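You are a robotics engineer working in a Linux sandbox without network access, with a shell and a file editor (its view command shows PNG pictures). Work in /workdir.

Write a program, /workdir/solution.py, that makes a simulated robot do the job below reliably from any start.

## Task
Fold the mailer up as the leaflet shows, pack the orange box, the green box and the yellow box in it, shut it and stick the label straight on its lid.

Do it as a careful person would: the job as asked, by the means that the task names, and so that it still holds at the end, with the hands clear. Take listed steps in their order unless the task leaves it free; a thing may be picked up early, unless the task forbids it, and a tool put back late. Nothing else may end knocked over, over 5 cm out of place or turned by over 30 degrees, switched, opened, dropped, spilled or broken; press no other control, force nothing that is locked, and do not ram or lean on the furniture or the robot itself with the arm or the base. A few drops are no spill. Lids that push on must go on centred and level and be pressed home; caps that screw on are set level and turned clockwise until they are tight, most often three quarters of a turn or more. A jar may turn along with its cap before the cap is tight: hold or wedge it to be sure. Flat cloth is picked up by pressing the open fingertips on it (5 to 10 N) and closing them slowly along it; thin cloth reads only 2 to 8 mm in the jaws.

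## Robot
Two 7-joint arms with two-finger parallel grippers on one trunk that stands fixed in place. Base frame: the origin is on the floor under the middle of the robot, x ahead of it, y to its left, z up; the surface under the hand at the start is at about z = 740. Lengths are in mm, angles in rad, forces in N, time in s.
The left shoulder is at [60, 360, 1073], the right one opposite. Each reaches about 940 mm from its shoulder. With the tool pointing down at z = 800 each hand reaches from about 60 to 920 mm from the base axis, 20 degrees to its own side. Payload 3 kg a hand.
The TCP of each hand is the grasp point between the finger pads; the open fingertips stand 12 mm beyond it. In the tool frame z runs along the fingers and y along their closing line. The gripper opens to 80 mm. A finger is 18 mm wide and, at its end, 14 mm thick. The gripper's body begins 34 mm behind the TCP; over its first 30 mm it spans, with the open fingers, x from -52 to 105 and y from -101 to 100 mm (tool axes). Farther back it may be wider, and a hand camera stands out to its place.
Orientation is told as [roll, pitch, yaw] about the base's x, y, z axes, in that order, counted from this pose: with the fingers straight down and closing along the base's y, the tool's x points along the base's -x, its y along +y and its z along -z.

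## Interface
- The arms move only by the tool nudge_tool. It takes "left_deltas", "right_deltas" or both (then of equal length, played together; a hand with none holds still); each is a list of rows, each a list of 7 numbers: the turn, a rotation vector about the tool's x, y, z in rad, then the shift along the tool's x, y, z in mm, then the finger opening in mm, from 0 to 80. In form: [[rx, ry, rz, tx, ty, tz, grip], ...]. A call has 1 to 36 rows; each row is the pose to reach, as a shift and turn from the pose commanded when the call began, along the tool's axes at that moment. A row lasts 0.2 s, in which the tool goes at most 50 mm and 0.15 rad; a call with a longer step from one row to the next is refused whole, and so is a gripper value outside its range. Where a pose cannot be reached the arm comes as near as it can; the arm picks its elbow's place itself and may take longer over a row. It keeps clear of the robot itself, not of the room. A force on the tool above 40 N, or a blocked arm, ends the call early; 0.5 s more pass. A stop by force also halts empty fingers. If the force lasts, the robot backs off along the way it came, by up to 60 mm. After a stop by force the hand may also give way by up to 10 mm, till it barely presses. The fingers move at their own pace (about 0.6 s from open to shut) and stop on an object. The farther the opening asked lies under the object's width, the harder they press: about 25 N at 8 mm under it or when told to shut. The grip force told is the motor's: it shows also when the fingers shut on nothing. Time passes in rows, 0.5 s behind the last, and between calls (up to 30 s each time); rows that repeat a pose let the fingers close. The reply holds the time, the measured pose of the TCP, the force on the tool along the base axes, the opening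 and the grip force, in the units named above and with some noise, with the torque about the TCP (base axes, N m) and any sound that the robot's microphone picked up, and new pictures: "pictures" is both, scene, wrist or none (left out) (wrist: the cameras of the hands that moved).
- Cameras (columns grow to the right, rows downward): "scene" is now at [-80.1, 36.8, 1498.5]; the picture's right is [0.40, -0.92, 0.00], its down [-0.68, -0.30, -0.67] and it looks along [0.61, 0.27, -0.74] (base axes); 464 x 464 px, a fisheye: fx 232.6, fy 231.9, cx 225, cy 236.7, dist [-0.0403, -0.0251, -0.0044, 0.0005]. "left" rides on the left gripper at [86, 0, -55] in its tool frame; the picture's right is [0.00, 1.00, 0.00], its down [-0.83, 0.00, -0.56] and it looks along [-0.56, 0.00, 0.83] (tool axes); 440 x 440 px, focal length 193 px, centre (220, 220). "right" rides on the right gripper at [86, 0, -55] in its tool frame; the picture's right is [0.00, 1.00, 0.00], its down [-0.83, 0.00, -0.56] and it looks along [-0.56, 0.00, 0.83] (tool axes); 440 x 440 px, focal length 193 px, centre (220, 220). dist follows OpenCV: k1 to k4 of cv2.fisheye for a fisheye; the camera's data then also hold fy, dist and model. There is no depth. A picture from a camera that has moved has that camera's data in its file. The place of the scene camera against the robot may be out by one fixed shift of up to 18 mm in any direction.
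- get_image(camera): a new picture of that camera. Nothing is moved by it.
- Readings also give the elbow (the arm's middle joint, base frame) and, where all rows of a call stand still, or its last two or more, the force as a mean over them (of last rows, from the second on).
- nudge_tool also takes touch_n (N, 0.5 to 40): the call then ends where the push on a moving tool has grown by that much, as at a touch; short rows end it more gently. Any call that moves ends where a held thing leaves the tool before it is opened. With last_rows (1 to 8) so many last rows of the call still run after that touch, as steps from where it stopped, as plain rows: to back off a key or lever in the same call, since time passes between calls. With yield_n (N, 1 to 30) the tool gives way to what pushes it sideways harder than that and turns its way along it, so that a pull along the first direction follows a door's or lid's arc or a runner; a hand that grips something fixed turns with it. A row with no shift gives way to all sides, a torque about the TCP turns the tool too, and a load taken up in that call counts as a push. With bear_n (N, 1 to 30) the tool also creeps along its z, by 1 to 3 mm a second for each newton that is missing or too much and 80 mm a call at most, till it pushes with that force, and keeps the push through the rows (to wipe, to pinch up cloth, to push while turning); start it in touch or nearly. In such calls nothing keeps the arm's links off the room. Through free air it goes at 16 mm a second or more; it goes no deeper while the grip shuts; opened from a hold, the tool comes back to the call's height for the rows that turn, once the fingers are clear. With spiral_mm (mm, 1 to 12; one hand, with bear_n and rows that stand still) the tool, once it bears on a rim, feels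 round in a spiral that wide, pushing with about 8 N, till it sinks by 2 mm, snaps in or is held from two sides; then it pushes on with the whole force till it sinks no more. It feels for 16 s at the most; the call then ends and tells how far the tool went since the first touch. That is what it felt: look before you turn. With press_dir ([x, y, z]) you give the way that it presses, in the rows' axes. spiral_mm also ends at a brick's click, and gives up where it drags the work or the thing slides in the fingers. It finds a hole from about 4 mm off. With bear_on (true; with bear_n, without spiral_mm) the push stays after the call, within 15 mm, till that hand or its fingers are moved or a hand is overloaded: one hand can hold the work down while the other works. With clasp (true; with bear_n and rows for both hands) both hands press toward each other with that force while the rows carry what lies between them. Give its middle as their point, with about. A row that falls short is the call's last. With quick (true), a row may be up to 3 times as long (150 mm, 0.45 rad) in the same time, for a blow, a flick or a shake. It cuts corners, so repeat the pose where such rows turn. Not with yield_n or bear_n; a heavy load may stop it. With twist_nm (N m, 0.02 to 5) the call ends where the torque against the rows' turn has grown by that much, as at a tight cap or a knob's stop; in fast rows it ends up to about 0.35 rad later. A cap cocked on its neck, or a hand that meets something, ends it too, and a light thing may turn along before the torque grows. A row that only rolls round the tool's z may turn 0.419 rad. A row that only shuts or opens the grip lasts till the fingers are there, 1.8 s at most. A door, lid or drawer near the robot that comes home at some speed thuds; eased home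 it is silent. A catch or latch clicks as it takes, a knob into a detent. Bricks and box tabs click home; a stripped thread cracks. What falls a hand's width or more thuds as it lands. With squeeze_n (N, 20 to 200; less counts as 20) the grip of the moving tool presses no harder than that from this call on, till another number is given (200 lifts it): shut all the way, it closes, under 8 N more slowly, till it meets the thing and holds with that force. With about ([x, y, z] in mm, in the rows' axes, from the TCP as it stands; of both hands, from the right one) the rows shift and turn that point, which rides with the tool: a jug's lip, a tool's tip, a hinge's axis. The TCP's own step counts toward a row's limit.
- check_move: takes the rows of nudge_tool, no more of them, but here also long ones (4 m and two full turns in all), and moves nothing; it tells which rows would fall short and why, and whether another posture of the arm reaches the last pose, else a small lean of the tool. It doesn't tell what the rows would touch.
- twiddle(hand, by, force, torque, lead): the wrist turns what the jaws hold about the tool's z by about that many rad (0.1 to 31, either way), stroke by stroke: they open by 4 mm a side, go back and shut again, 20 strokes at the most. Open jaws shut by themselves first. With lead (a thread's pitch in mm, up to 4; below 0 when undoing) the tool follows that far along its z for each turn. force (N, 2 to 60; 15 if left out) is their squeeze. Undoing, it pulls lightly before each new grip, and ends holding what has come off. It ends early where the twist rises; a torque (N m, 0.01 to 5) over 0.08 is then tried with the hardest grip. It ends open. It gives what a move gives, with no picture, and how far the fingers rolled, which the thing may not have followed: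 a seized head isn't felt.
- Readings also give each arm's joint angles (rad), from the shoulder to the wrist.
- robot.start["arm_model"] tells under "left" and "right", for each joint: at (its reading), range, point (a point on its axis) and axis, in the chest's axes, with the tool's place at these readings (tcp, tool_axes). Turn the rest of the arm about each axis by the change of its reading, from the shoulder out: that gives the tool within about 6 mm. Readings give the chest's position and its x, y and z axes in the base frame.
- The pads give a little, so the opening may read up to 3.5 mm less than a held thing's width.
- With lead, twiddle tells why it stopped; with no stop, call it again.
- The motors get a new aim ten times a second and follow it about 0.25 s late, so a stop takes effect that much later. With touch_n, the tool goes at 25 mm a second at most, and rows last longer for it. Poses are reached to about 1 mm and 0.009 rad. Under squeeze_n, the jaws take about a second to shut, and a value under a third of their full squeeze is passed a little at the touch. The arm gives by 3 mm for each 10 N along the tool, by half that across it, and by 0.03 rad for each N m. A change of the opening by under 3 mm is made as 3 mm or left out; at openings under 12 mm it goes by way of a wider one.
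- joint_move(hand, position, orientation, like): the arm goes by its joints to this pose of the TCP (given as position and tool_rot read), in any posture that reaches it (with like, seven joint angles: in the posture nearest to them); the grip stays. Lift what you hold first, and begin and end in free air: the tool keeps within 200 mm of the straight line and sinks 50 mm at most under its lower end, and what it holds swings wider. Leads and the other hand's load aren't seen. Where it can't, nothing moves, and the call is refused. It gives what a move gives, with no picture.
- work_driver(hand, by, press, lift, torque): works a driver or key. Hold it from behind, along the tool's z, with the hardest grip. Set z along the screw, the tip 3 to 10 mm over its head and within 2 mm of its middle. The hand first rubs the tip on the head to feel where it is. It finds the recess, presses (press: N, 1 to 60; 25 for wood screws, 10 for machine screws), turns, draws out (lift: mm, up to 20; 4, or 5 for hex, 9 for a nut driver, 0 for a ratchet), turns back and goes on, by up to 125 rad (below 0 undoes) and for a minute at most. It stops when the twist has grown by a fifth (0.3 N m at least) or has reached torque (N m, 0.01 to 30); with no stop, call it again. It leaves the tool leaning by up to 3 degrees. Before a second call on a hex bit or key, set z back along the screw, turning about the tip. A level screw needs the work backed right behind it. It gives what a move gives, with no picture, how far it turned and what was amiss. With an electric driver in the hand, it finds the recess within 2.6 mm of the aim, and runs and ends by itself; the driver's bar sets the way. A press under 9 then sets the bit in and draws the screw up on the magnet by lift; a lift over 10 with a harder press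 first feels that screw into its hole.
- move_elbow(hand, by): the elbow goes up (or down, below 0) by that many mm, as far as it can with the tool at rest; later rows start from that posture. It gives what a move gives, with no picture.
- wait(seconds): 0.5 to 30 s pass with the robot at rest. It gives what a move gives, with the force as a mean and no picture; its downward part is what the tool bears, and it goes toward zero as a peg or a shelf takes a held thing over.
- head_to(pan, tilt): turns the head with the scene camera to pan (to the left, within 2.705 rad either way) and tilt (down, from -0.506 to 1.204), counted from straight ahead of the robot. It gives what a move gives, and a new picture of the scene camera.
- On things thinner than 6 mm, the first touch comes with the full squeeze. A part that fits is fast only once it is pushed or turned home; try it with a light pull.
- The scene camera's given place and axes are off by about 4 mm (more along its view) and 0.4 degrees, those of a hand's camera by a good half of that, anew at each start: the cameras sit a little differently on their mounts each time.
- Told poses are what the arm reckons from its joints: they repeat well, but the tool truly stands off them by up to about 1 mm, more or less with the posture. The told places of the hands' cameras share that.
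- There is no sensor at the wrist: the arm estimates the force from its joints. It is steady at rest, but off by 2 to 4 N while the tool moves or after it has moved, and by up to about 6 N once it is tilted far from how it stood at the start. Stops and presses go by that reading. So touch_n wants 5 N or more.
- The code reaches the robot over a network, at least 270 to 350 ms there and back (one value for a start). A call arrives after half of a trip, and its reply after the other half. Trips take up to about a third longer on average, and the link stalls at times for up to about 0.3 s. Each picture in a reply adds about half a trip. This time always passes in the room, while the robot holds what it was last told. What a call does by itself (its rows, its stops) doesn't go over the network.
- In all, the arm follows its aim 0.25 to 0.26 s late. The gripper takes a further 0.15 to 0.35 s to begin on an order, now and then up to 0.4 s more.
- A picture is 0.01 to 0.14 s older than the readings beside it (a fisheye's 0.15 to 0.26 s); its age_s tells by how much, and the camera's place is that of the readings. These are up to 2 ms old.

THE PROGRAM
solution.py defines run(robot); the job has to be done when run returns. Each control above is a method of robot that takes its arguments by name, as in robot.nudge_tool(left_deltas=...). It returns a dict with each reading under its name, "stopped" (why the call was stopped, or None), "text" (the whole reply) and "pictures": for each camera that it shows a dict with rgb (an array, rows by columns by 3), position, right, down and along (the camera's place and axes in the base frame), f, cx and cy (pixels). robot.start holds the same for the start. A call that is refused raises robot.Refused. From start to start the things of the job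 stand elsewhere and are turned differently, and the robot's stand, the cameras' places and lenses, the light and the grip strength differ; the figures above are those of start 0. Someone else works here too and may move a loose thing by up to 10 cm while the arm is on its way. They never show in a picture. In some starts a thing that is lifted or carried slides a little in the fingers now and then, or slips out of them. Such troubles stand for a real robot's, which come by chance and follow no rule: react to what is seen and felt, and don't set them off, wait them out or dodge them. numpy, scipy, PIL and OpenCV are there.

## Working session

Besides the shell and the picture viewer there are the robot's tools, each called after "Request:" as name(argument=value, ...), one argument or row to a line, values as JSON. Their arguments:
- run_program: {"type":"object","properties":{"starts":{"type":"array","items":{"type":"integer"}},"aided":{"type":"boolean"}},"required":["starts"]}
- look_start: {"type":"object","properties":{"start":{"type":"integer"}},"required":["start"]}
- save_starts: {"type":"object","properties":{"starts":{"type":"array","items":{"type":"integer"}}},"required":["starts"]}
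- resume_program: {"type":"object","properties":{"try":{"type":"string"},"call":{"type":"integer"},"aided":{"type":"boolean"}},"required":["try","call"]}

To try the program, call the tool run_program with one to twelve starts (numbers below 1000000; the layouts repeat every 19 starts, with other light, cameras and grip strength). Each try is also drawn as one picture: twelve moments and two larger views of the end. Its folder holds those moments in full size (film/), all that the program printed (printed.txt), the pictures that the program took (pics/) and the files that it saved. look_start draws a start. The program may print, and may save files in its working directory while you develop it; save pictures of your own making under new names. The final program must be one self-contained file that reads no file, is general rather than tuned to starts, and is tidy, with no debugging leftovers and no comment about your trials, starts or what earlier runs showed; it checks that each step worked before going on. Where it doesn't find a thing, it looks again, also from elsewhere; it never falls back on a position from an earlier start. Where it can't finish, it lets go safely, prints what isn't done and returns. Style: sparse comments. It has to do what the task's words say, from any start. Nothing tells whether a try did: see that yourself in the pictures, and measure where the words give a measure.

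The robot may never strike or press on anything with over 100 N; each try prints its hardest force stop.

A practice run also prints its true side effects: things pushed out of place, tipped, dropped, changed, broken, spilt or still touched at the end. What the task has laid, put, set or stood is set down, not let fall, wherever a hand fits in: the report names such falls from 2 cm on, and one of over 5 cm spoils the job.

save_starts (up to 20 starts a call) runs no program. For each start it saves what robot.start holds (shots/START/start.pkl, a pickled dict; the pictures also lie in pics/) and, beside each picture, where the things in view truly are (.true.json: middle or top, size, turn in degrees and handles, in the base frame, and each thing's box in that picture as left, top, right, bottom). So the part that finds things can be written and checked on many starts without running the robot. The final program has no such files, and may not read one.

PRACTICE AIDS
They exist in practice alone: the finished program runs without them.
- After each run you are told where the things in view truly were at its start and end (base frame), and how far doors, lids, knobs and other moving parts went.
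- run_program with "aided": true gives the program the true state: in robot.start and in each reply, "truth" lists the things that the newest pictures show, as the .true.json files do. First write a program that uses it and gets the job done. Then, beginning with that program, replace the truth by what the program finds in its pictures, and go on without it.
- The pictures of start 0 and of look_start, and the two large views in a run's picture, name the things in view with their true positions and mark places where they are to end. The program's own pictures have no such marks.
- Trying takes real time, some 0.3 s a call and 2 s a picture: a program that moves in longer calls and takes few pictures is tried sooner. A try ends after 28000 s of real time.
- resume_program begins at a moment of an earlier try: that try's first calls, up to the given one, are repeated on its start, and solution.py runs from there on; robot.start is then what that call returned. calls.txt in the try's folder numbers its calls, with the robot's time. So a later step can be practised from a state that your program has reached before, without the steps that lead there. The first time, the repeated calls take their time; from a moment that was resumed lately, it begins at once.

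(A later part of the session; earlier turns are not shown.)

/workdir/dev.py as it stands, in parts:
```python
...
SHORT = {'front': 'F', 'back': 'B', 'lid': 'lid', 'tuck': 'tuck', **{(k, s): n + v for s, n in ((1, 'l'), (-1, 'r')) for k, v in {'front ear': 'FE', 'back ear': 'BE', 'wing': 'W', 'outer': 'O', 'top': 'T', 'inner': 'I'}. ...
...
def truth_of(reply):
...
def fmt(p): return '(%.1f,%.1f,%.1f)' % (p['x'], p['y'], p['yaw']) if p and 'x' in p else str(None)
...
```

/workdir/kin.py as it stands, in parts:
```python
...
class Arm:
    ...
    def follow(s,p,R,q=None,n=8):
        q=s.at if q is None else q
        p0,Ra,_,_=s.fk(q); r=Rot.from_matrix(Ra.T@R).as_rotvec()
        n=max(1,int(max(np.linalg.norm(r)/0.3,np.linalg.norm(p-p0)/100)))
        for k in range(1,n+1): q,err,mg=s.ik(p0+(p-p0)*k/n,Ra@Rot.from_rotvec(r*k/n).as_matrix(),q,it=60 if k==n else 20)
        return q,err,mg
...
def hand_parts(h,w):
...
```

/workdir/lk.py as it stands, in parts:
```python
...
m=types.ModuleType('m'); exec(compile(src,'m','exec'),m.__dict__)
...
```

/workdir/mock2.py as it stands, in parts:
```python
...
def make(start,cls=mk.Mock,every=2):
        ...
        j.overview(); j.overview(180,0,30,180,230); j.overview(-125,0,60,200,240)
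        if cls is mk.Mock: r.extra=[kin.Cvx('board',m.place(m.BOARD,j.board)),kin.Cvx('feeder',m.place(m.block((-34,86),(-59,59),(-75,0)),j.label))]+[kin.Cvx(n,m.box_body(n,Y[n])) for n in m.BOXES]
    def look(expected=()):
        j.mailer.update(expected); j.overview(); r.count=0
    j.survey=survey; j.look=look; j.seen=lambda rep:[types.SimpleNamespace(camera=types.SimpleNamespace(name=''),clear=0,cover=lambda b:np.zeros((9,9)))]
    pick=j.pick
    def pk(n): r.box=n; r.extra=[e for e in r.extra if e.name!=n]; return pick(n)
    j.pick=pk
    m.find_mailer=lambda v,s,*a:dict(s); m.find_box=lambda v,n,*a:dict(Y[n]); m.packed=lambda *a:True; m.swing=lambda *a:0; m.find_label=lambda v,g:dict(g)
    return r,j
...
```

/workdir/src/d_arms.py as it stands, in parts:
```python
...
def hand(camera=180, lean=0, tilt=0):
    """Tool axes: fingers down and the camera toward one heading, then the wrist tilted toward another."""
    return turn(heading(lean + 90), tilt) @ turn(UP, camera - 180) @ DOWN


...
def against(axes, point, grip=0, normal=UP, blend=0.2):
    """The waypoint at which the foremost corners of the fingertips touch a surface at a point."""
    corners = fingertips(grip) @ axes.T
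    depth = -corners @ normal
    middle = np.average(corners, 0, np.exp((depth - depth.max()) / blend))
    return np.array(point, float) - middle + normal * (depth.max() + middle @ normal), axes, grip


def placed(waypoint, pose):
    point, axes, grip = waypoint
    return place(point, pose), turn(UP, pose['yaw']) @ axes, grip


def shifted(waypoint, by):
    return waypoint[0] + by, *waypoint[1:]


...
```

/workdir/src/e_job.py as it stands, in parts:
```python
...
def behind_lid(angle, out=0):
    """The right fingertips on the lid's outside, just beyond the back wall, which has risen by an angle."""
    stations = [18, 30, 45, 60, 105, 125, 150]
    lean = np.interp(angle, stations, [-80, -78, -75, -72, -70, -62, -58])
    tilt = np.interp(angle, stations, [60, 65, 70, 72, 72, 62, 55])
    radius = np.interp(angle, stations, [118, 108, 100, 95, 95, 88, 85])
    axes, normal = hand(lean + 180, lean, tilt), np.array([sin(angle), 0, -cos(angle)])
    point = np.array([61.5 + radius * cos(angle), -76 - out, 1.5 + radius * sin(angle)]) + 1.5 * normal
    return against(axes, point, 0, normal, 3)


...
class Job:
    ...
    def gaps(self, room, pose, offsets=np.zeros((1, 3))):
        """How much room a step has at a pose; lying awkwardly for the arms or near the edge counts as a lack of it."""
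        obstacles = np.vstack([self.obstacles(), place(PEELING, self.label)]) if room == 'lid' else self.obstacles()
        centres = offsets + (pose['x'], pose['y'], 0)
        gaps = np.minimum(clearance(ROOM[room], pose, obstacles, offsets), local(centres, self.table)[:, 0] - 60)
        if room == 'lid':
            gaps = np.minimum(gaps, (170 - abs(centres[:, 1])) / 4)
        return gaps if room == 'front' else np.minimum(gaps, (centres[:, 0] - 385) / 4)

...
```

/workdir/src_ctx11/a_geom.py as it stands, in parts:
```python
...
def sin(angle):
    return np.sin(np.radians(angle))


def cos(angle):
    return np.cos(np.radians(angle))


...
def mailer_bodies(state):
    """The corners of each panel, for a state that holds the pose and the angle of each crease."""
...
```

```bash
cd /workdir && sed -i 's/m.swing=lambda \*a:0/m.hanging=lambda *a:0/' mock2.py && grep -n -B1 -A22 "def hand\|def grip" kin.py | head -70; grep -n "def " kin.py mock.py
```

```text
80-    return [c+r*(np.cos(t)*u+np.sin(t)*v) for c in (a,b) for t in np.arange(n)*2*np.pi/n]
81:def hand_parts(h,w):
82-    m=1 if h=='right' else -1; P=[]
83-    for s in (1,-1):
84-        P.append(Cvx('fing'+'+-'[s<0],box((-9,9),(s*w/2,s*(w/2+14)),(12,))+box((-10.5,10.5),(s*w/2,s*(w/2+26)),(-26,-36)),(60,60,60)))
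85-    P.append(Cvx('body',box((-19,19),(-96,96),(-34,))+box((-22,22),(-102,102),(-45,))+box((-27,27),(-102,102),(-100,))+box((-32,32),(-45,45),(-90,-105))))
86-    P.append(Cvx('block',box((-53,-25),(-17,17),(-44,-82)),(30,30,30)))
87-    P.append(Cvx('cam',np.array(box((-13,13),(-13,13),(-13,13)))@rot('y',-34).T+[91,0,-63],(30,30,30)))
88-    P.append(Cvx('stalk',cyl((30,0,-92),(91,0,-63),5,6),(30,30,30)))
89-    P.append(Cvx('l7',cyl((0,0,-100),(0,0,-155),46)))
90-    P.append(Cvx('grip7',box((-30,30),(-92,92),(-108,-145))))
91-    P.append(Cvx('l6',cyl((0,0,-155),(0,0,-290),50)))
92-    return P
93-def arm_parts(h,p,R,w,q=None):
94-    P=[c.moved(p,R) for c in hand_parts(h,w)]
95-    if q is not None:
96-        _,_,J,A=ARM[h].fk(q); sg=1 if h=='right' else -1
97-        P.append(Cvx('wrist',cyl(J[5]-50*A[5],J[5]+50*A[5],52)+cyl(p-207*R[:,2]-45*A[5],p-207*R[:,2]+45*A[5],45)))
98-        fa=A[4]*sg; e=J[5]-384*fa
99-        P.append(Cvx('fore',cyl(e,J[5]-230*fa,62)))
100-        P.append(Cvx('fore2',cyl(J[5]-230*fa,J[5]-229*fa,60)+cyl(J[5]+sg*50*A[5],J[5]+sg*130*A[5],48)))
101-        P.append(Cvx('elbow',cyl(J[3]-100*A[3],J[3]+100*A[3],62)))
102-        P.append(Cvx('upper',cyl(J[1],J[2],65)))
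103-    for c in P:
kin.py:9:def rv(a,t):
kin.py:12:    def __init__(s,h):
kin.py:15:    def fk(s,q):
kin.py:21:    def ik(s,p,R,q=None,it=60):
kin.py:36:    def follow(s,p,R,q=None,n=8):
kin.py:44:    def __init__(s,name,V,col=(200,200,200)):
kin.py:46:    def moved(s,p,R):
kin.py:48:    def faces(s):
kin.py:51:def gjk(A,B):
kin.py:62:def closest(S):
kin.py:77:def box(x,y,z): return [[a,b,c] for a in x for b in y for c in z]
kin.py:78:def cyl(a,b,r,n=10):
kin.py:81:def hand_parts(h,w):
kin.py:93:def arm_parts(h,p,R,w,q=None):
kin.py:106:def sym(P): return P+[(x,-y) for x,y in P[::-1]]
kin.py:107:def mir(P): return [(x,-y) for x,y in P]
kin.py:108:def mx(P): return [(-x,y) for x,y in P]
kin.py:123:def frames(ang):
kin.py:130:def mailer_parts(ang,O=np.zeros(3),M=np.eye(3)):
kin.py:133:def near(A,B,lim=10,skip=()):
kin.py:143:def render(parts,centre,az,el,scale=1.0,size=(500,500),text=''):
mock.py:8:    def __init__(s,start=0,every=2):
mock.py:16:    def reply(s):
mock.py:21:    def parts(s):
mock.py:24:    def nudge_tool(s,left_deltas=None,right_deltas=None,**kw):
mock.py:49:    def snap(s,text=''):
mock.py:51:    def film(s,f='v/a.png',views=((200,25),),scale=0.9,size=(450,400),cols=4):
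mock.py:56:    def wait(s,**k): return s.reply()
mock.py:58:    def joint_move(s,hand,position,orientation,like): return s.move_elbow(hand,150)
mock.py:59:    def move_elbow(s,hand,by):
```

```bash
cd /workdir && sed -n 9,42p kin.py && cat > t_bl.py <<'E'
import numpy as np, itertools
from lk import m
from scipy.spatial import ConvexHull
import kin
def dense_pts(b,gap=3):
    P=[]
    for face in (b[len(b)//2:],b[:len(b)//2]):
      c=face.mean(0)
      for a,bb in zip(face,np.roll(face,1,0)):
        for r in np.linspace(a,bb,int(np.linalg.norm(a-bb)/gap)+1):
            P+=[r, r*0.7+c*0.3]
    return np.array(P)
H={c.name:ConvexHull(c.V).equations for c in kin.hand_parts('right',0)}
def sd(P,names): return min((P@H[n][:,:3].T+H[n][:,3]).max(1).min() for n in names)
base=dict(dict.fromkeys(list(m.PANELS)[1:],0.0),x=0,y=0,z=0,yaw=0); base['front']=90; base['front ear',-1]=-24
def pts(a,w):
    st=dict(base); st['back']=a-2; st['lid']=5; st['wing',-1]=w
    B=dict(zip(m.PANELS,m.mailer_bodies(st))); return {n:dense_pts(B[n]) for n in (('wing',-1),('back ear',-1),'lid','tuck',('front ear',-1))}
def wp_of(angle,lean,tilt,radius,roll=0,y=-76):
    axes, normal = m.hand(lean + 180+roll, lean, tilt), np.array([m.sin(angle), 0, -m.cos(angle)])
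    point = np.array([61.5 + radius * m.cos(angle), y, 1.5 + radius * m.sin(angle)]) + 1.5 * normal
    return m.against(axes, point, 0, normal, 3)
def cl(wp,P): return {n:sd((p-wp[0])@wp[1],('body','block','cam','stalk','grip7','l7')) for n,p in P.items()}
if __name__=='__main__':
  for a in (18,30,45,60,75,90,105,115,125,135,148):
    wp=m.behind_lid(a)
    print(a,[round(cl(wp,pts(a,w))[('wing',-1)]) for w in (20,28,35)],[round(v) for v in cl(wp,pts(a,28)).values()][1:], 'fingers-wing',round(sd((pts(a,28)['wing',-1]-wp[0])@wp[1],('fing+','fing-'))))
  for a in (45,60,75,90,105,120):
    P=pts(a,26); res=[]
    for lean,tilt,r,roll in itertools.product((-72,-66,-60,-54),(55,63,72,80),(82,88,95,102),(-20,-10,0,10,20)):
        c=cl(wp_of(a,lean,tilt,r,roll,-80),P); res.append((round(min(c.values())),lean,tilt,r,roll))
    for lean in (-72,-66,-60,-54): print(a,sorted([r for r in res if r[1]==lean])[::-1][:3])
E
python3 t_bl.py
```

```text
def rv(a,t):
    K=np.array([[0,-a[2],a[1]],[a[2],0,-a[0]],[-a[1],a[0],0]]); return np.eye(3)+np.sin(t)*K+(1-np.cos(t))*K@K
class Arm:
    def __init__(s,h):
        m=AM[h]; s.h=h; s.at=np.array(m['at']); s.rng=np.array(m['range']); s.pt=np.array(m['point'])+CH
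        s.ax=np.array(m['axis']); s.ax/=np.linalg.norm(s.ax,axis=1)[:,None]; s.tcp=np.array(m['tcp'])+CH; s.R=np.array(m['tool_axes']).T
    def fk(s,q):
        R=np.eye(3); t=np.zeros(3); P=[];A=[]
        for i in range(7):
            P.append(R@s.pt[i]+t); A.append(R@s.ax[i])
            Q=rv(s.ax[i],q[i]-s.at[i]); t=t+R@(s.pt[i]-Q@s.pt[i]); R=R@Q
        return R@s.tcp+t,R@s.R,np.array(P),np.array(A)
    def ik(s,p,R,q=None,it=60):
        q=(s.at if q is None else q).copy(); mid=s.rng.mean(1); half=(s.rng[:,1]-s.rng[:,0])/2
        for k in range(it):
            p1,R1,P,A=s.fk(q)
            e=np.r_[(p-p1)/300,Rot.from_matrix(R@R1.T).as_rotvec()]
            J=np.vstack([np.cross(A,p1-P).T/300,A.T])
            u=(q-mid)/half; g=-u**7*0.3-0.01*u
            if k>it-12: g*=0
            Jp=J.T@np.linalg.inv(J@J.T+1e-4*np.eye(6))
            dq=Jp@e+(np.eye(7)-Jp@J)@g
            dq*=min(1,0.3/(np.abs(dq).max()+1e-9))
            q=np.clip(q+dq,s.rng[:,0],s.rng[:,1])
        p1,R1,P,A=s.fk(q)
        err=np.linalg.norm(p-p1)+300*np.linalg.norm(Rot.from_matrix(R@R1.T).as_rotvec())
        return q,err,np.minimum(q-s.rng[:,0],s.rng[:,1]-q)
    def follow(s,p,R,q=None,n=8):
        q=s.at if q is None else q
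        p0,Ra,_,_=s.fk(q); r=Rot.from_matrix(Ra.T@R).as_rotvec()
        n=max(1,int(max(np.linalg.norm(r)/0.3,np.linalg.norm(p-p0)/100)))
        for k in range(1,n+1): q,err,mg=s.ik(p0+(p-p0)*k/n,Ra@Rot.from_rotvec(r*k/n).as_matrix(),q,it=60 if k==n else 20)
        return q,err,mg
ARM={h:Arm(h) for h in ('left','right')}
18 [-26, -21, -15] [11, 10, 12, 151] fingers-wing -6
30 [-21, -15, -10] [12, 14, 25, 135] fingers-wing -4
45 [-14, -10, -5] [11, 18, 30, 131] fingers-wing -3
60 [-11, -6, -2] [11, 11, 13, 115] fingers-wing -2
75 [-11, -7, -3] [14, 10, 11, 95] fingers-wing -2
90 [-15, -10, -6] [15, 16, 17, 73] fingers-wing 0
105 [-16, -10, -5] [9, 26, 31, 54] fingers-wing 0
115 [-12, -6, 0] [10, 27, 41, 48] fingers-wing 1
125 [-3, 5, 11] [12, 30, 50, 43] fingers-wing 3
135 [6, 13, 20] [11, 35, 59, 35] fingers-wing 3
148 [16, 24, 31] [10, 37, 53, 24] fingers-wing 3
45 [(1, -72, 80, 95, 0), (1, -72, 72, 102, 20), (0, -72, 80, 102, 10)]
45 [(5, -66, 72, 102, 20), (3, -66, 80, 95, 0), (2, -66, 72, 95, 20)]
45 [(8, -60, 72, 102, 20), (7, -60, 80, 102, 20), (7, -60, 80, 102, 10)]
45 [(10, -54, 72, 102, 20), (7, -54, 72, 95, 10), (6, -54, 80, 102, 0)]
60 [(2, -72, 72, 95, 20), (1, -72, 80, 102, 10), (1, -72, 80, 95, 10)]
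60 [(4, -66, 80, 102, 10), (4, -66, 72, 102, 20), (2, -66, 80, 95, 10)]
60 [(7, -60, 80, 102, 10), (6, -60, 72, 102, 20), (5, -60, 80, 95, 0)]
60 [(10, -54, 80, 102, 10), (8, -54, 63, 102, 20), (8, -54, 63, 95, 20)]
75 [(3, -72, 80, 102, 20), (2, -72, 80, 95, 10), (2, -72, 72, 95, 20)]
75 [(5, -66, 80, 102, 20), (5, -66, 80, 95, 10), (5, -66, 72, 95, 20)]
75 [(8, -60, 72, 102, 20), (7, -60, 80, 102, 10), (6, -60, 80, 95, 10)]
75 [(12, -54, 72, 102, 20), (11, -54, 80, 102, 10), (9, -54, 72, 95, 10)]
90 [(3, -72, 80, 95, 20), (2, -72, 80, 102, 20), (2, -72, 80, 88, 10)]
90 [(5, -66, 80, 102, 20), (4, -66, 72, 95, 20), (4, -66, 72, 88, 20)]
90 [(9, -60, 72, 95, 20), (8, -60, 80, 102, 20), (8, -60, 80, 95, 10)]
90 [(13, -54, 72, 102, 20), (10, -54, 80, 102, 10), (9, -54, 80, 95, 10)]
105 [(2, -72, 80, 88, 20), (2, -72, 72, 82, 20), (1, -72, 80, 95, 20)]
105 [(5, -66, 80, 95, 20), (5, -66, 72, 88, 20), (4, -66, 72, 95, 20)]
105 [(8, -60, 80, 102, 20), (8, -60, 72, 95, 20), (8, -60, 63, 88, 20)]
105 [(12, -54, 80, 102, 10), (12, -54, 80, 102, 0), (12, -54, 80, 102, -10)]
120 [(1, -72, 80, 82, 20), (0, -72, 80, 88, 20), (-1, -72, 72, 82, 20)]
120 [(5, -66, 80, 88, 20), (5, -66, 72, 82, 20), (3, -66, 80, 82, 10)]
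120 [(9, -60, 80, 95, 20), (9, -60, 80, 95, 10), (9, -60, 80, 88, 10)]
120 [(15, -54, 80, 102, 20), (15, -54, 80, 95, 10), (15, -54, 72, 102, 20)]
```

```bash
cd /workdir && cat > t_bl2.py <<'E'
from t_bl import *
A=kin.ARM['right']
def path(kind):
    out=[]
    for a in (18,30,45,60,75,90,105,120,135,148):
        if kind=='old': out.append(m.behind_lid(a)); continue
        st=[18,30,45,60,105,125,150]
        f=lambda v:np.interp(a,st,v)
        out.append(wp_of(a,f(kind[0]),f(kind[1]),f(kind[2]),f(kind[3]),-78))
    return out
K={'old':'old',
 'n1':([-66,-64,-60,-60,-60,-58,-58],[62,68,72,72,72,62,55],[118,110,102,100,95,88,85],[10,15,20,20,20,10,0]),
 'n2':([-60,-58,-55,-54,-54,-56,-58],[62,68,68,65,63,60,55],[118,110,102,100,95,88,85],[10,15,20,20,20,10,0])}
for n,k in K.items():
    P=path(k); print(n)
    print('  wing',[round(cl(wp,pts(a,26))[('wing',-1)]) for a,wp in zip((18,30,45,60,75,90,105,120,135,148),P)],'rest',[round(min(list(cl(wp,pts(a,26)).values())[1:])) for a,wp in zip((18,30,45,60,75,90,105,120,135,148),P)],
      'low',[round(min((c.V@wp[1].T+wp[0])[:,2].min() for c in kin.hand_parts('right',0)[2:])) for wp in P])
    for x in (410,480,560):
        row=[]
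        for y in (-150,-50,50,150,200):
            F=dict(x=x,y=y,z=740,yaw=0); q=None; worst=(9,0); e=0
            q,_,_=A.follow(*m.placed(m.shifted(P[0],(0,-130,130)),F)[:2])
            for wp in P:
                q,err,mg=A.follow(*m.placed(wp,F)[:2],q); e=max(e,err); worst=min(worst,(mg.min(),mg.argmin()+1))
            row.append('%.2f j%d e%.0f'%(*worst,e))
        print('  ',x,row)
E
python3 t_bl2.py
```

```text
old
  wing [-24, -17, -11, -8, -8, -11, -12, -3, 11, 22] rest [10, 12, 11, 11, 10, 15, 9, 10, 11, 10] low [9, 21, 32, 42, 53, 61, 64, 63, 55, 44]
   410 ['0.61 j4 e0', '0.65 j4 e0', '0.75 j4 e0', '0.83 j2 e0', '0.77 j2 e0']
   480 ['0.84 j4 e0', '0.84 j2 e0', '0.78 j2 e0', '0.69 j2 e0', '0.62 j2 e0']
   560 ['0.62 j2 e0', '0.62 j2 e0', '0.56 j2 e0', '0.41 j2 e0', '0.23 j2 e0']
n1
  wing [-16, 0, 7, 6, 7, 8, 8, 7, 16, 23] rest [-12, 0, 11, 8, 8, 9, 10, 17, 13, 10] low [6, 17, 31, 47, 57, 60, 59, 59, 54, 44]
   410 ['0.61 j4 e0', '0.65 j4 e0', '0.75 j4 e0', '0.75 j2 e0', '0.69 j2 e0']
   480 ['0.73 j2 e0', '0.73 j2 e0', '0.67 j2 e0', '0.57 j2 e0', '0.48 j2 e0']
   560 ['0.41 j2 e0', '0.41 j2 e0', '0.29 j2 e0', '0.03 j2 e26', '0.00 j2 e230']
n2
  wing [-15, -2, 8, 8, 8, 10, 11, 10, 18, 24] rest [-19, -2, 8, 14, 10, 9, 15, 18, 14, 10] low [6, 17, 35, 56, 66, 70, 68, 63, 55, 44]
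   410 ['0.61 j4 e0', '0.65 j4 e0', '0.76 j4 e0', '0.71 j2 e0', '0.64 j2 e0']
   480 ['0.68 j2 e0', '0.67 j2 e0', '0.62 j2 e0', '0.49 j2 e0', '0.38 j2 e0']
   560 ['0.13 j2 e10', '0.00 j2 e386', '0.05 j2 e16', '0.00 j2 e272', '0.10 j2 e79']
```

```bash
cd /workdir && cat t_route.py | head -40; timeout 550 python3 t_route.py 2>&1 | cut -c1-250
```

```text
import pickle,types,numpy as np,time
from lk import m
LAY=pickle.load(open('v/layouts.pkl','rb'))
rooms=list(m.ROOM)
def upd(j,room):
    M=j.mailer
    if room=='front': M['front']=86
    if room=='wing': M['wing',-1]=30
    if room=='back': M['back']=82
    for s,n in ((1,'left'),(-1,'right')):
        if room==n+' ears': M['front ear',s]=M['back ear',s]=88; M['back']=62 if s<0 else 88
        if room==n+' wall': M['outer',s]=M['top',s]=M['inner',s]=90
    if room=='pack': j.boxes={}
for k in range(19):
    Y=LAY[k]; j=m.Job.__new__(m.Job); j.mailer=dict(dict.fromkeys(list(m.PANELS)[1:],0.0),z=740.); j.mailer.update(Y['mailer'])
    j.table,j.board,j.label=dict(Y['table']),dict(Y['board']),dict(Y['label']); j.boxes=dict.fromkeys(m.BOXES); out=[]
    for i,room in enumerate(rooms):
        goal,gap=j.best_place(rooms[i:],[100] if i==0 else np.arange(75,256,10))
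        if i==0 or not j.gaps(room,j.mailer)[0]>min(8,gap-3):
            poses,g=j.route(goal); direct=len(poses)<=len(m.slide(j.mailer,goal))+1
            out.append('%s(%.0f,%.0f)g%.0f r%.0f%s'%(room,goal['x'],goal['y'],gap,g,'' if direct else 'L')); j.mailer.update(goal)
        upd(j,room)
    print(k,' | '.join(out))
0 front(500,105)g40 r10 | left ears(495,75)g27 r10
1 front(450,80)g40 r10 | left ears(465,55)g20 r10
2 front(450,-20)g30 r10 | wing(525,-55)g-3 r-2 | back(435,5)g12 r5 | left ears(425,155)g10 r10 | pack(505,-60)g30 r10
3 front(400,65)g31 r10 | wing(455,90)g18 r10 | left ears(445,35)g10 r10 | left wall(465,55)g5 r10
4 front(450,50)g21 r10 | right ears(445,90)g15 r10 | left ears(435,40)g10 r10
5 front(400,55)g30 r10 | wing(465,75)g19 r10 | right ears(425,110)g8 r10 | left ears(415,50)g8 r10 | right wall(475,110)g22 r10
6 front(450,115)g40 r10
7 front(500,-75)g33 r10 | back(485,-15)g23 r10 | left ears(485,-85)g24 r10
8 front(500,5)g40 r10 | left ears(495,-65)g27 r10
9 front(350,-60)g38 r10 | wing(505,-5)g30 r10 | right ears(445,0)g14 r10 | left ears(455,-40)g16 r10 | left wall(425,-40)g9 r10
10 front(500,130)g40 r10 | left ears(485,110)g25 r10
11 front(500,10)g31 r-3L | right ears(485,35)g17 r10 | left ears(475,-25)g7 r10 | right wall(505,25)g30 r10
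12 front(350,-120)g40 r10 | wing(485,-110)g24 r10 | right ears(435,-90)g12 r10 | left ears(435,-140)g12 r10 | left wall(425,-120)g10 r10
13 front(500,60)g40 r10 | left ears(485,25)g20 r10 | right wall(505,65)g29 r10
14 front(450,-45)g40 r9 | left ears(485,-125)g22 r10
15 front(500,0)g40 r10 | left ears(485,-30)g25 r10
16 front(450,90)g34 r10 | back(505,115)g24 r10 | right ears(465,130)g20 r10 | left ears(445,80)g15 r10
17 front(400,55)g32 r10 | wing(475,80)g22 r10 | left ears(435,40)g12 r10 | left wall(415,55)g8 r10 | right wall(505,75)g30 r10
18 front(400,-20)g40 r10 | wing(505,-30)g30 r10 | back(505,-70)g4 r10 | right ears(445,-50)g15 r10 | left ears(445,-105)g15 r10
```

```bash
cd /workdir && python3 - <<'E'
p='src/e_job.py'; s=open(p).read()
a=s.index('    stations = [18, 30, 45, 60, 105, 125, 150]'); b=s.index('    return against(axes, point, 0, normal, 3)')
s=s[:a]+'''    # Columns: the angle, then the hand's lean, tilt and roll, which keep it off the wing, and the height on the lid.
    stations = np.array([(18, -80, 60, 0, 118), (30, -70, 66, 10, 110), (45, -62, 72, 20, 102), (60, -60, 72, 20, 100),
                         (105, -60, 72, 20, 95), (125, -58, 62, 10, 88), (150, -58, 55, 0, 85)])
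    _, lean, tilt, roll, radius = (np.interp(angle, stations[:, 0], column) for column in stations.T)
    axes, normal = hand(lean + 180 + roll, lean, tilt), np.array([sin(angle), 0, -cos(angle)])
    point = np.array([61.5 + radius * cos(angle), -77 - out, 1.5 + radius * sin(angle)]) + 1.5 * normal
'''+s[b:]
old="np.minimum(gaps, (centres[:, 0] - 385) / 4)"
assert old in s; s=s.replace(old,"np.minimum(gaps, (95 - abs(centres[:, 0] - 480)) / 4)")
open(p,'w').write(s)
E
sed -n '/^== 10/,$p' runs/095_start10/log.txt | cut -c1-200 | head -40;  sed -n '/^== 10/,/^== 11/p' runs/095_start13/log.txt | cut -c1-200 | tail -26
```

```text
== 10 fold and lock the right wall call 141
   ROOM right wall now 13 best (505.4,130.0,0.0) 30
142 t=536 press:735  l[17] e=-0.1,-0.9,0.7 w=0.0 
143 t=539 press:736  l[8] e=0.2,1.0,6.7 w=0.0 lF=-7,1,23 
144 t=540 press:738  l[1] e=0.3,0.9,7.7 w=0.0 lF=-8,1,26 
145 t=542 lift_flap:1076  lF=-7,1,26 r[4] e=-0.7,0.3,0.4 w=0.0 
146 t=543 skim:760  lF=-7,2,25 r[4] e=0.3,0.7,0.7 w=0.0 
147 t=545 skim:761  lF=-5,2,24 r[5] e=0.0,0.2,-0.1 w=0.0 
148 t=549 lift_flap:1078  lF=-4,2,24 r[13] e=0.3,-3.5,-0.7 w=0.0 rF=0,-9,2 
149 t=553 lift_flap:1079  lF=-2,3,24 r[18] e=0.0,-1.3,0.3 w=0.0 
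150 t=558 lift_flap:1080  lF=-3,3,23 r[18] e=0.5,-0.8,-0.0 w=0.0 
151 t=562 lift_flap:1081  lF=-2,5,23 r[20] e=-0.8,-0.5,-0.2 w=0.0 
152 t=565 lift_flap:1082  lF=-2,4,24 r[9] e=0.3,-0.9,0.1 w=0.0 
153 t=569 crease_wall:1091  lF=-3,3,25 r[15] e=-0.6,0.7,-0.5 w=76.6 
154 t=574 crease_wall:1092  lF=-1,4,23 r[22] e=-0.4,1.5,0.1 w=2.4 g=31 
155 t=578 crease_wall:1096  lF=-2,4,24 r[14] e=0.5,-0.8,0.3 w=2.4 g=31 
156 t=583 crease_wall:1097  lF=-1,0,21 r[22] e=0.1,-0.7,-0.7 w=13.6 
157 t=585 roll_wall:1114  lF=-2,3,21 r[4] e=-0.5,0.4,0.7 w=0.0 
158 t=593 roll_wall:1115  lF=0,4,17 r[36] e=0.7,-1.0,-0.9 w=52.1 
159 t=595 roll_wall:1115  lF=-0,5,18 r[7] e=1.2,-0.4,0.3 w=42.3 
160 t=598 roll_wall:1116  lF=-0,4,18 r[10] e=1.2,0.4,0.1 w=42.3 
161 t=600 roll_wall:1117  lF=-0,2,15 r[3] e=0.9,1.1,-1.0 w=23.1 g=4 
162 t=601 latch_wall:1125  lF=-0,11,1 r[7] e=1.4,-1.0,0.5 w=9.1 g=31 rF=-1,-9,4 STOP stopped in row 5 (left hand): the force on the tool passed its limit at 40 N (the readings
   WITHDRAW stopped in row 5 (left hand): the force on the tool passed i attempt:1352 <lambda>:1401 fold_wall:1068 latch_wall:1125 go:713 both:710 move:559
163 t=605 withdraw:775  l[13] e=-0.6,-2.6,0.2 w=18.9 
164 t=609 withdraw:775  r[13] e=-0.6,-0.7,0.6 w=23.4 
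165 t=613 overview:791  l[16] e=0.5,0.6,0.9 w=79.4 r[16] e=-1.1,-0.6,0.1 w=79.8 
   NOT SEEN span None true (452.0,54.0,31.0) F=90 lO=90 lT=90 rFE=88 rBE=87 rW=3 rO=51 rT=52 rI=62
   NOT SEEN span (250, 350) true (452.0,54.0,31.0) F=90 lO=90 lT=90 rFE=88 rBE=87 rW=3 rO=51 rT=52 rI=62
166 t=622 overview:791  l[5] e=-0.9,-0.3,-0.3 w=79.4 r[5] e=1.1,-0.7,-0.2 w=79.8 
   NOT SEEN span None true (452.0,54.0,31.0) F=90 B=90 lO=90 lT=90 rFE=88 rBE=87 rO=51 rT=52 rI=62
   NOT SEEN span (250, 350) true (452.0,54.0,31.0) F=90 B=90 lO=90 lT=90 rFE=88 rBE=87 rO=51 rT=52 rI=62
167 t=637 overview:791  l[5] e=0.1,0.1,-0.4 w=79.4 r[5] e=-1.4,0.3,-1.4 w=79.8 
   NOT SEEN span None true (452.0,54.0,31.0) F=90 lO=90 lT=90 rFE=88 rBE=87 rO=51 rT=52 rI=62
   NOT SEEN span (250, 350) true (452.0,54.0,31.0) F=90 lO=90 lT=90 rFE=88 rBE=87 rO=51 rT=52 rI=62
   WITHDRAW the mailer cannot be made out run:1525 <lambda>:1373 attempt:1356 look:808
FAILED fold and lock the right wall the mailer cannot be made out
152 t=550 lift_flap:1076  lF=-1,1,15 r[4] e=-0.8,0.1,0.1 w=0.0 
153 t=551 skim:760  lF=0,1,13 r[4] e=-0.6,0.1,0.3 w=0.0 
154 t=553 skim:761  lF=1,2,12 r[5] e=0.6,0.1,0.0 w=0.0 
155 t=556 lift_flap:1078  lF=1,5,10 r[13] e=0.1,-4.8,-0.9 w=0.0 rF=-0,-10,0 
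156 t=561 lift_flap:1079  lF=2,7,10 r[18] e=0.4,-0.7,-0.3 w=0.0 
157 t=565 lift_flap:1080  lF=3,2,10 r[18] e=0.4,-2.2,-0.3 w=0.0 rF=-1,-6,2 
158 t=570 lift_flap:1081  lF=2,3,10 r[20] e=0.6,-0.3,-0.2 w=0.0 
159 t=573 lift_flap:1082  lF=1,2,11 r[9] e=0.3,0.4,-0.4 w=0.0 
160 t=576 crease_wall:1091  lF=2,2,11 r[15] e=0.5,-0.0,0.3 w=76.2 
161 t=582 crease_wall:1092  lF=3,2,10 r[23] e=-0.7,-0.7,-0.6 w=2.6 g=28 
162 t=586 crease_wall:1096  lF=3,1,8 r[14] e=-0.7,-0.8,0.5 w=2.6 g=28 rF=-1,-4,4 
163 t=591 crease_wall:1097  lF=1,-1,8 r[22] e=-0.8,-0.0,-0.7 w=13.9 
164 t=592 roll_wall:1114  lF=-1,1,8 r[4] e=0.3,0.2,0.6 w=0.0 
165 t=600 roll_wall:1115  lF=-1,3,9 r[36] e=0.2,-0.8,0.3 w=51.5 
166 t=603 roll_wall:1115  lF=1,1,7 r[7] e=0.5,-0.3,0.3 w=41.9 
167 t=606 roll_wall:1116  lF=1,0,7 r[10] e=1.0,-1.5,0.6 w=42.6 rF=-0,-4,5 
168 t=607 roll_wall:1117  lF=0,2,6 r[3] e=0.5,0.2,-0.1 w=25.4 g=6 
169 t=610 latch_wall:1125  lF=1,1,6 r[7] e=0.9,-1.6,-0.8 w=10.6 g=17 
170 t=613 latch_wall:1133  lF=1,-1,5 r[11] e=1.1,-0.0,0.2 w=16.2 g=6 
171 t=617 latch_wall:1134  r[12] e=1.3,0.1,10.5 w=16.8 g=10 rF=-4,-6,29 
172 t=620 latch_wall:1142  r[15] e=1.5,0.0,9.8 w=15.8 g=8 rF=-5,-6,27  heard: click, click
173 t=624 latch_wall:1143  r[13] e=0.2,-0.3,-0.6 w=30.0 
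174 t=626 let_go:756  l[5] e=0.1,1.5,0.4 w=0.0 
175 t=630 overview:791  l[17] e=-0.0,-0.0,-0.6 w=79.9 r[17] e=0.3,-0.0,-0.4 w=79.9 
   SEEN (500.8,56.7,0.5) true (501.0,56.0,1.0) tilt 0 ov=0.94 F=91/? B=90/? lFE=84/? lBE=83/? lO=91/90 lT=65/81 lI=104/98 rFE=84/? rBE=84/? rO=92/90 rT=71/80 rI=102/99 cpu 1.5
== 11 pack the orange box call 175
```

```bash
cd /workdir && grep -E "^ *16[0-3]\b" runs/095_start10/calls.txt | cut -c1-600; for r in runs/09[2-5]_start*; do echo -n "$(basename $r): "; awk '/^== 10/,/^== 11/' $r/log.txt | grep -E "press:738|skim:761|lift_flap:1082|crease_wall:1097|roll_wall:1117|latch_wall:1125" | sed -E 's/.*(lF=[^ ]+).*/\1/; s/^[0-9]+ t=.*/-/' | tr '\n' ' '; echo; done
```

```text
160 598.1 s nudge_tool
161 599.5 s nudge_tool
162 601.3 s nudge_tool
163 605.2 s nudge_tool
092_start1: 
092_start12: lF=1,3,10 
092_start2: 
092_start3: 
093_start1: 
093_start2: lF=-1,1,6 
093_start3: lF=2,-0,10 
093_start4: lF=1,2,6 lF=1,2,6 lF=1,2,6 lF=1,2,6 
094_start3: 
095_start10: lF=-8,1,26 lF=-5,2,24 lF=-2,4,24 lF=-1,0,21 lF=-0,2,15 lF=-0,11,1    WITHDRAW stopped in row 5 (left hand): the force on the tool passed i attempt:1352 <lambda>:1401 fold_wall:1068 latch_wall:1125 go:713 both:710 move:559 
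095_start11: lF=-5,-0,21 lF=-3,3,20 lF=-1,5,17 lF=-1,3,16 lF=-2,1,13 lF=-3,0,12 
095_start13: lF=-3,0,17 lF=1,2,12 lF=1,2,11 lF=1,-1,8 lF=0,2,6 lF=1,1,6 
095_start14: lF=-3,4,18 lF=-1,5,18 lF=2,6,16 lF=3,3,10 - lF=3,5,12 lF=3,5,12 lF=2,6,15 
095_start3: lF=-6,1,25 lF=-2,4,18 lF=-1,4,14 lF=1,2,10 lF=1,4,8 lF=1,4,8 
095_start5: 
095_start6: lF=-3,8,19 lF=-2,9,17 lF=1,7,14 lF=2,5,12 lF=0,9,10 lF=0,9,10 
095_start9: lF=-5,-0,24 lF=-3,2,23 lF=-1,4,19 lF=0,1,12 lF=-1,3,10 lF=-0,3,12 
```

```bash
cd /workdir && cat > snap.py <<'E'

def run(robot):
    T = {}
    for c in ('scene', 'left', 'right'): T.update(truth_of(robot.get_image(camera=c)))
    print(robot.start['text'][:900])
    print(fmt(T), 'tilt', T.get('tilt'), *['%s=%.1f' % (n, T[k]) for k, n in SHORT.items() if abs(T.get(k, 0)) > 2.5])
E
python3 build.py x=snap.py
```

```text
(no output)
```

Request:
resume_program(
  try="095_start10",
  call=162,
  aided=true,
)

```text
start 10: the program ran to its end; ended at 603 s after 3 calls; force stops 1, the hardest at 40 N; side effects: sk box right side is still touched; sk box right inner is still touched; sk box left side is still touched; sk box left roll is still touched; picture: runs/103_start10/film.png
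truly, at the start (base frame, mm): mailer middle [550.0, 70.0, 741.0], turned -55.0 degrees; orange box middle [550.0, -244.0, 756.0], turned -86.0 degrees; mailer inside top [553.0, 73.0, 743.0], turned -55.0 degrees; green box middle [634.0, -243.0, 756.0], turned -93.0 degrees; yellow box middle [718.0, -242.0, 756.0], turned -87.0 degrees; label middle [663.0, 475.0, 815.0], turned -93.0 degrees; service kit board middle [635.0, -243.0, 744.0], turned -89.0 degrees; mailer right inner wall middle [674.0, -104.0, 741.0], turned to 0.0 degrees (shut 90.0, open 0.0); mailer right wall top middle [651.0, -72.0, 741.0], turned to 0.0 degrees (shut 90.0, open 0.0); mailer right front ear middle [542.0, -86.0, 741.0], turned to -0.0 degrees (shut 90.0, open 0.0); mailer right outer wall middle [628.0, -40.0, 741.0], turned to 0.0 degrees (shut 90.0, open 0.0); mailer left back ear middle [557.0, 226.0, 741.0], turned to 0.0 degrees (shut 90.0, open 0.0); mailer left wall top middle [448.0, 213.0, 741.0], turned to 0.0 degrees (shut 90.0, open 0.0); mailer left outer wall middle [471.0, 180.0, 741.0], turned to 0.0 degrees (shut 90.0, open 0.0); mailer left inner wall middle [425.0, 245.0, 741.0], turned to 0.0 degrees (shut 90.0, open 0.0); mailer left lid wing middle [642.0, 276.0, 741.0], turned to 0.0 degrees (shut 90.0, open 0.0)
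truly, at the end (base frame, mm): mailer middle [492.0, 113.0, 742.0], turned -91.0 degrees; orange box middle [550.0, -244.0, 756.0], turned -86.0 degrees; mailer inside top [496.0, 113.0, 743.0], turned -91.0 degrees; green box middle [634.0, -243.0, 756.0], turned -93.0 degrees; yellow box middle [718.0, -242.0, 756.0], turned -87.0 degrees; mailer right front ear middle [457.0, 18.0, 777.0], turned to 89.6 degrees (shut 90.0, open 0.0); mailer left wall top middle [494.0, 207.0, 815.0], turned to 90.6 degrees (shut 90.0, open 0.0); mailer right inner wall middle [491.0, 21.0, 781.0], turned to 110.0 degrees (shut 90.0, open 0.0); mailer right outer wall middle [491.0, 14.0, 778.0], turned to 90.0 degrees (shut 90.0, open 0.0); mailer right wall top middle [491.0, 18.0, 816.0], turned to 70.0 degrees (shut 90.0, open 0.0); mailer left outer wall middle [494.0, 211.0, 779.0], turned to 90.3 degrees (shut 90.0, open 0.0); mailer left inner wall middle [493.0, 203.0, 779.0], turned to 88.8 degrees (shut 90.0, open 0.0); mailer left lid wing middle [555.0, 226.0, 875.0], turned to 1.1 degrees (shut 90.0, open 0.0); mailer front wall middle [431.0, 113.0, 778.0], turned to 90.3 degrees (shut 90.0, open 0.0); mailer right lid wing middle [553.0, -3.0, 875.0], turned to -2.4 degrees (shut 90.0, open 0.0); mailer back wall middle [554.0, 112.0, 778.0], turned to 89.9 degrees (shut 90.0, open 0.0)
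truly, parts that move: mailer right inner wall turns from 90 (shut) to 0 (open) degrees: 0 at the start, -0.1 to 110.1 on the way, 110 at the end; mailer right wall top turns from 90 (shut) to 0 (open) degrees: 0 at the start, -1 to 98.6 on the way, 70 at the end; mailer right front ear turns from 90 (shut) to 0 (open) degrees: -0 at the start, -46.5 to 151.2 on the way, 89.6 at the end; mailer right outer wall turns from 90 (shut) to 0 (open) degrees: 0 at the start, -4.8 to 90.3 on the way, 90 at the end; mailer left back ear turns from 90 (shut) to 0 (open) degrees: 0 at the start, -18.3 to 144 on the way, 90.1 at the end; mailer left wall top turns from 90 (shut) to 0 (open) degrees: 0 at the start, -0.9 to 94.7 on the way, 90.6 at the end; mailer left outer wall turns from 90 (shut) to 0 (open) degrees: 0 at the start, -0.6 to 90.4 on the way, 90.3 at the end; mailer left inner wall turns from 90 (shut) to 0 (open) degrees: 0 at the start, 0 to 135.1 on the way, 88.8 at the end
clock: 601.3
left_position: [483.8, 224.4, 820.9]
left_tool_rot: [-0.697, 0.0, -0.002]
left_ft_force: [-0.2, 11.1, 1.4]
left_wrist_torque: [-0.1, 0.21, 0.1]
left_width: 4.9
left_grip_force: 0.0
left_joint angles: [0.487, 0.29, -0.33, 2.492, 1.349, 0.801, -1.021]
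left_elbow: [218.0, 306.2, 1353.1]
right_position: [466.3, 17.2, 788.5]
right_tool_rot: [0.005, 0.0, -0.014]
right_ft_force: [-1.0, -9.4, 4.4]
right_wrist_torque: [0.27, 0.53, -0.18]
right_width: 9.1
right_grip_force: 31.1
right_joint angles: [0.602, 0.52, 0.133, 2.185, -0.145, 0.44, 0.862]
right_elbow: [242.1, -222.0, 1307.1]
right joints allow a turn about the tool's z of: [1.92, -5.061]
chest position: [-0.2, -0.1, 1073.0]
chest axes: [[1.0, 0.0, 0.0001], [0.0, 1.0, 0.0], [-0.0001, 0.0, 1.0]]
head pan, tilt: [0.0, 0.901]
stops so far: 1, the hardest at 40 N
stopped in row 5 (left hand): the force on the tool passed its limit a
(492.0,113.0,-1.0) tilt 0 F=90.3 B=89.9 lFE=90.2 lBE=90.1 lO=90.3 lT=90.6 lI=88.8 rFE=89.6 rBE=89.7 rO=90.1 rT=70.0 rI=110.0
```

```bash
cd /workdir && python3 - <<'E'
import cv2,numpy as np,glob
d=sorted(glob.glob('runs/*'))[-1]
s,l,r=[cv2.imread(sorted(glob.glob(d+f'/pics/*_{c}.png'))[-1]) for c in ('scene','left','right')]
cv2.imwrite('v/a.png',np.hstack([cv2.resize(s[120:290,110:280],(500,500),interpolation=cv2.INTER_CUBIC),cv2.resize(l[200:400,120:320],(500,500),interpolation=cv2.INTER_CUBIC),cv2.resize(r,(500,500))]))
E
```

```text
(no output)
```

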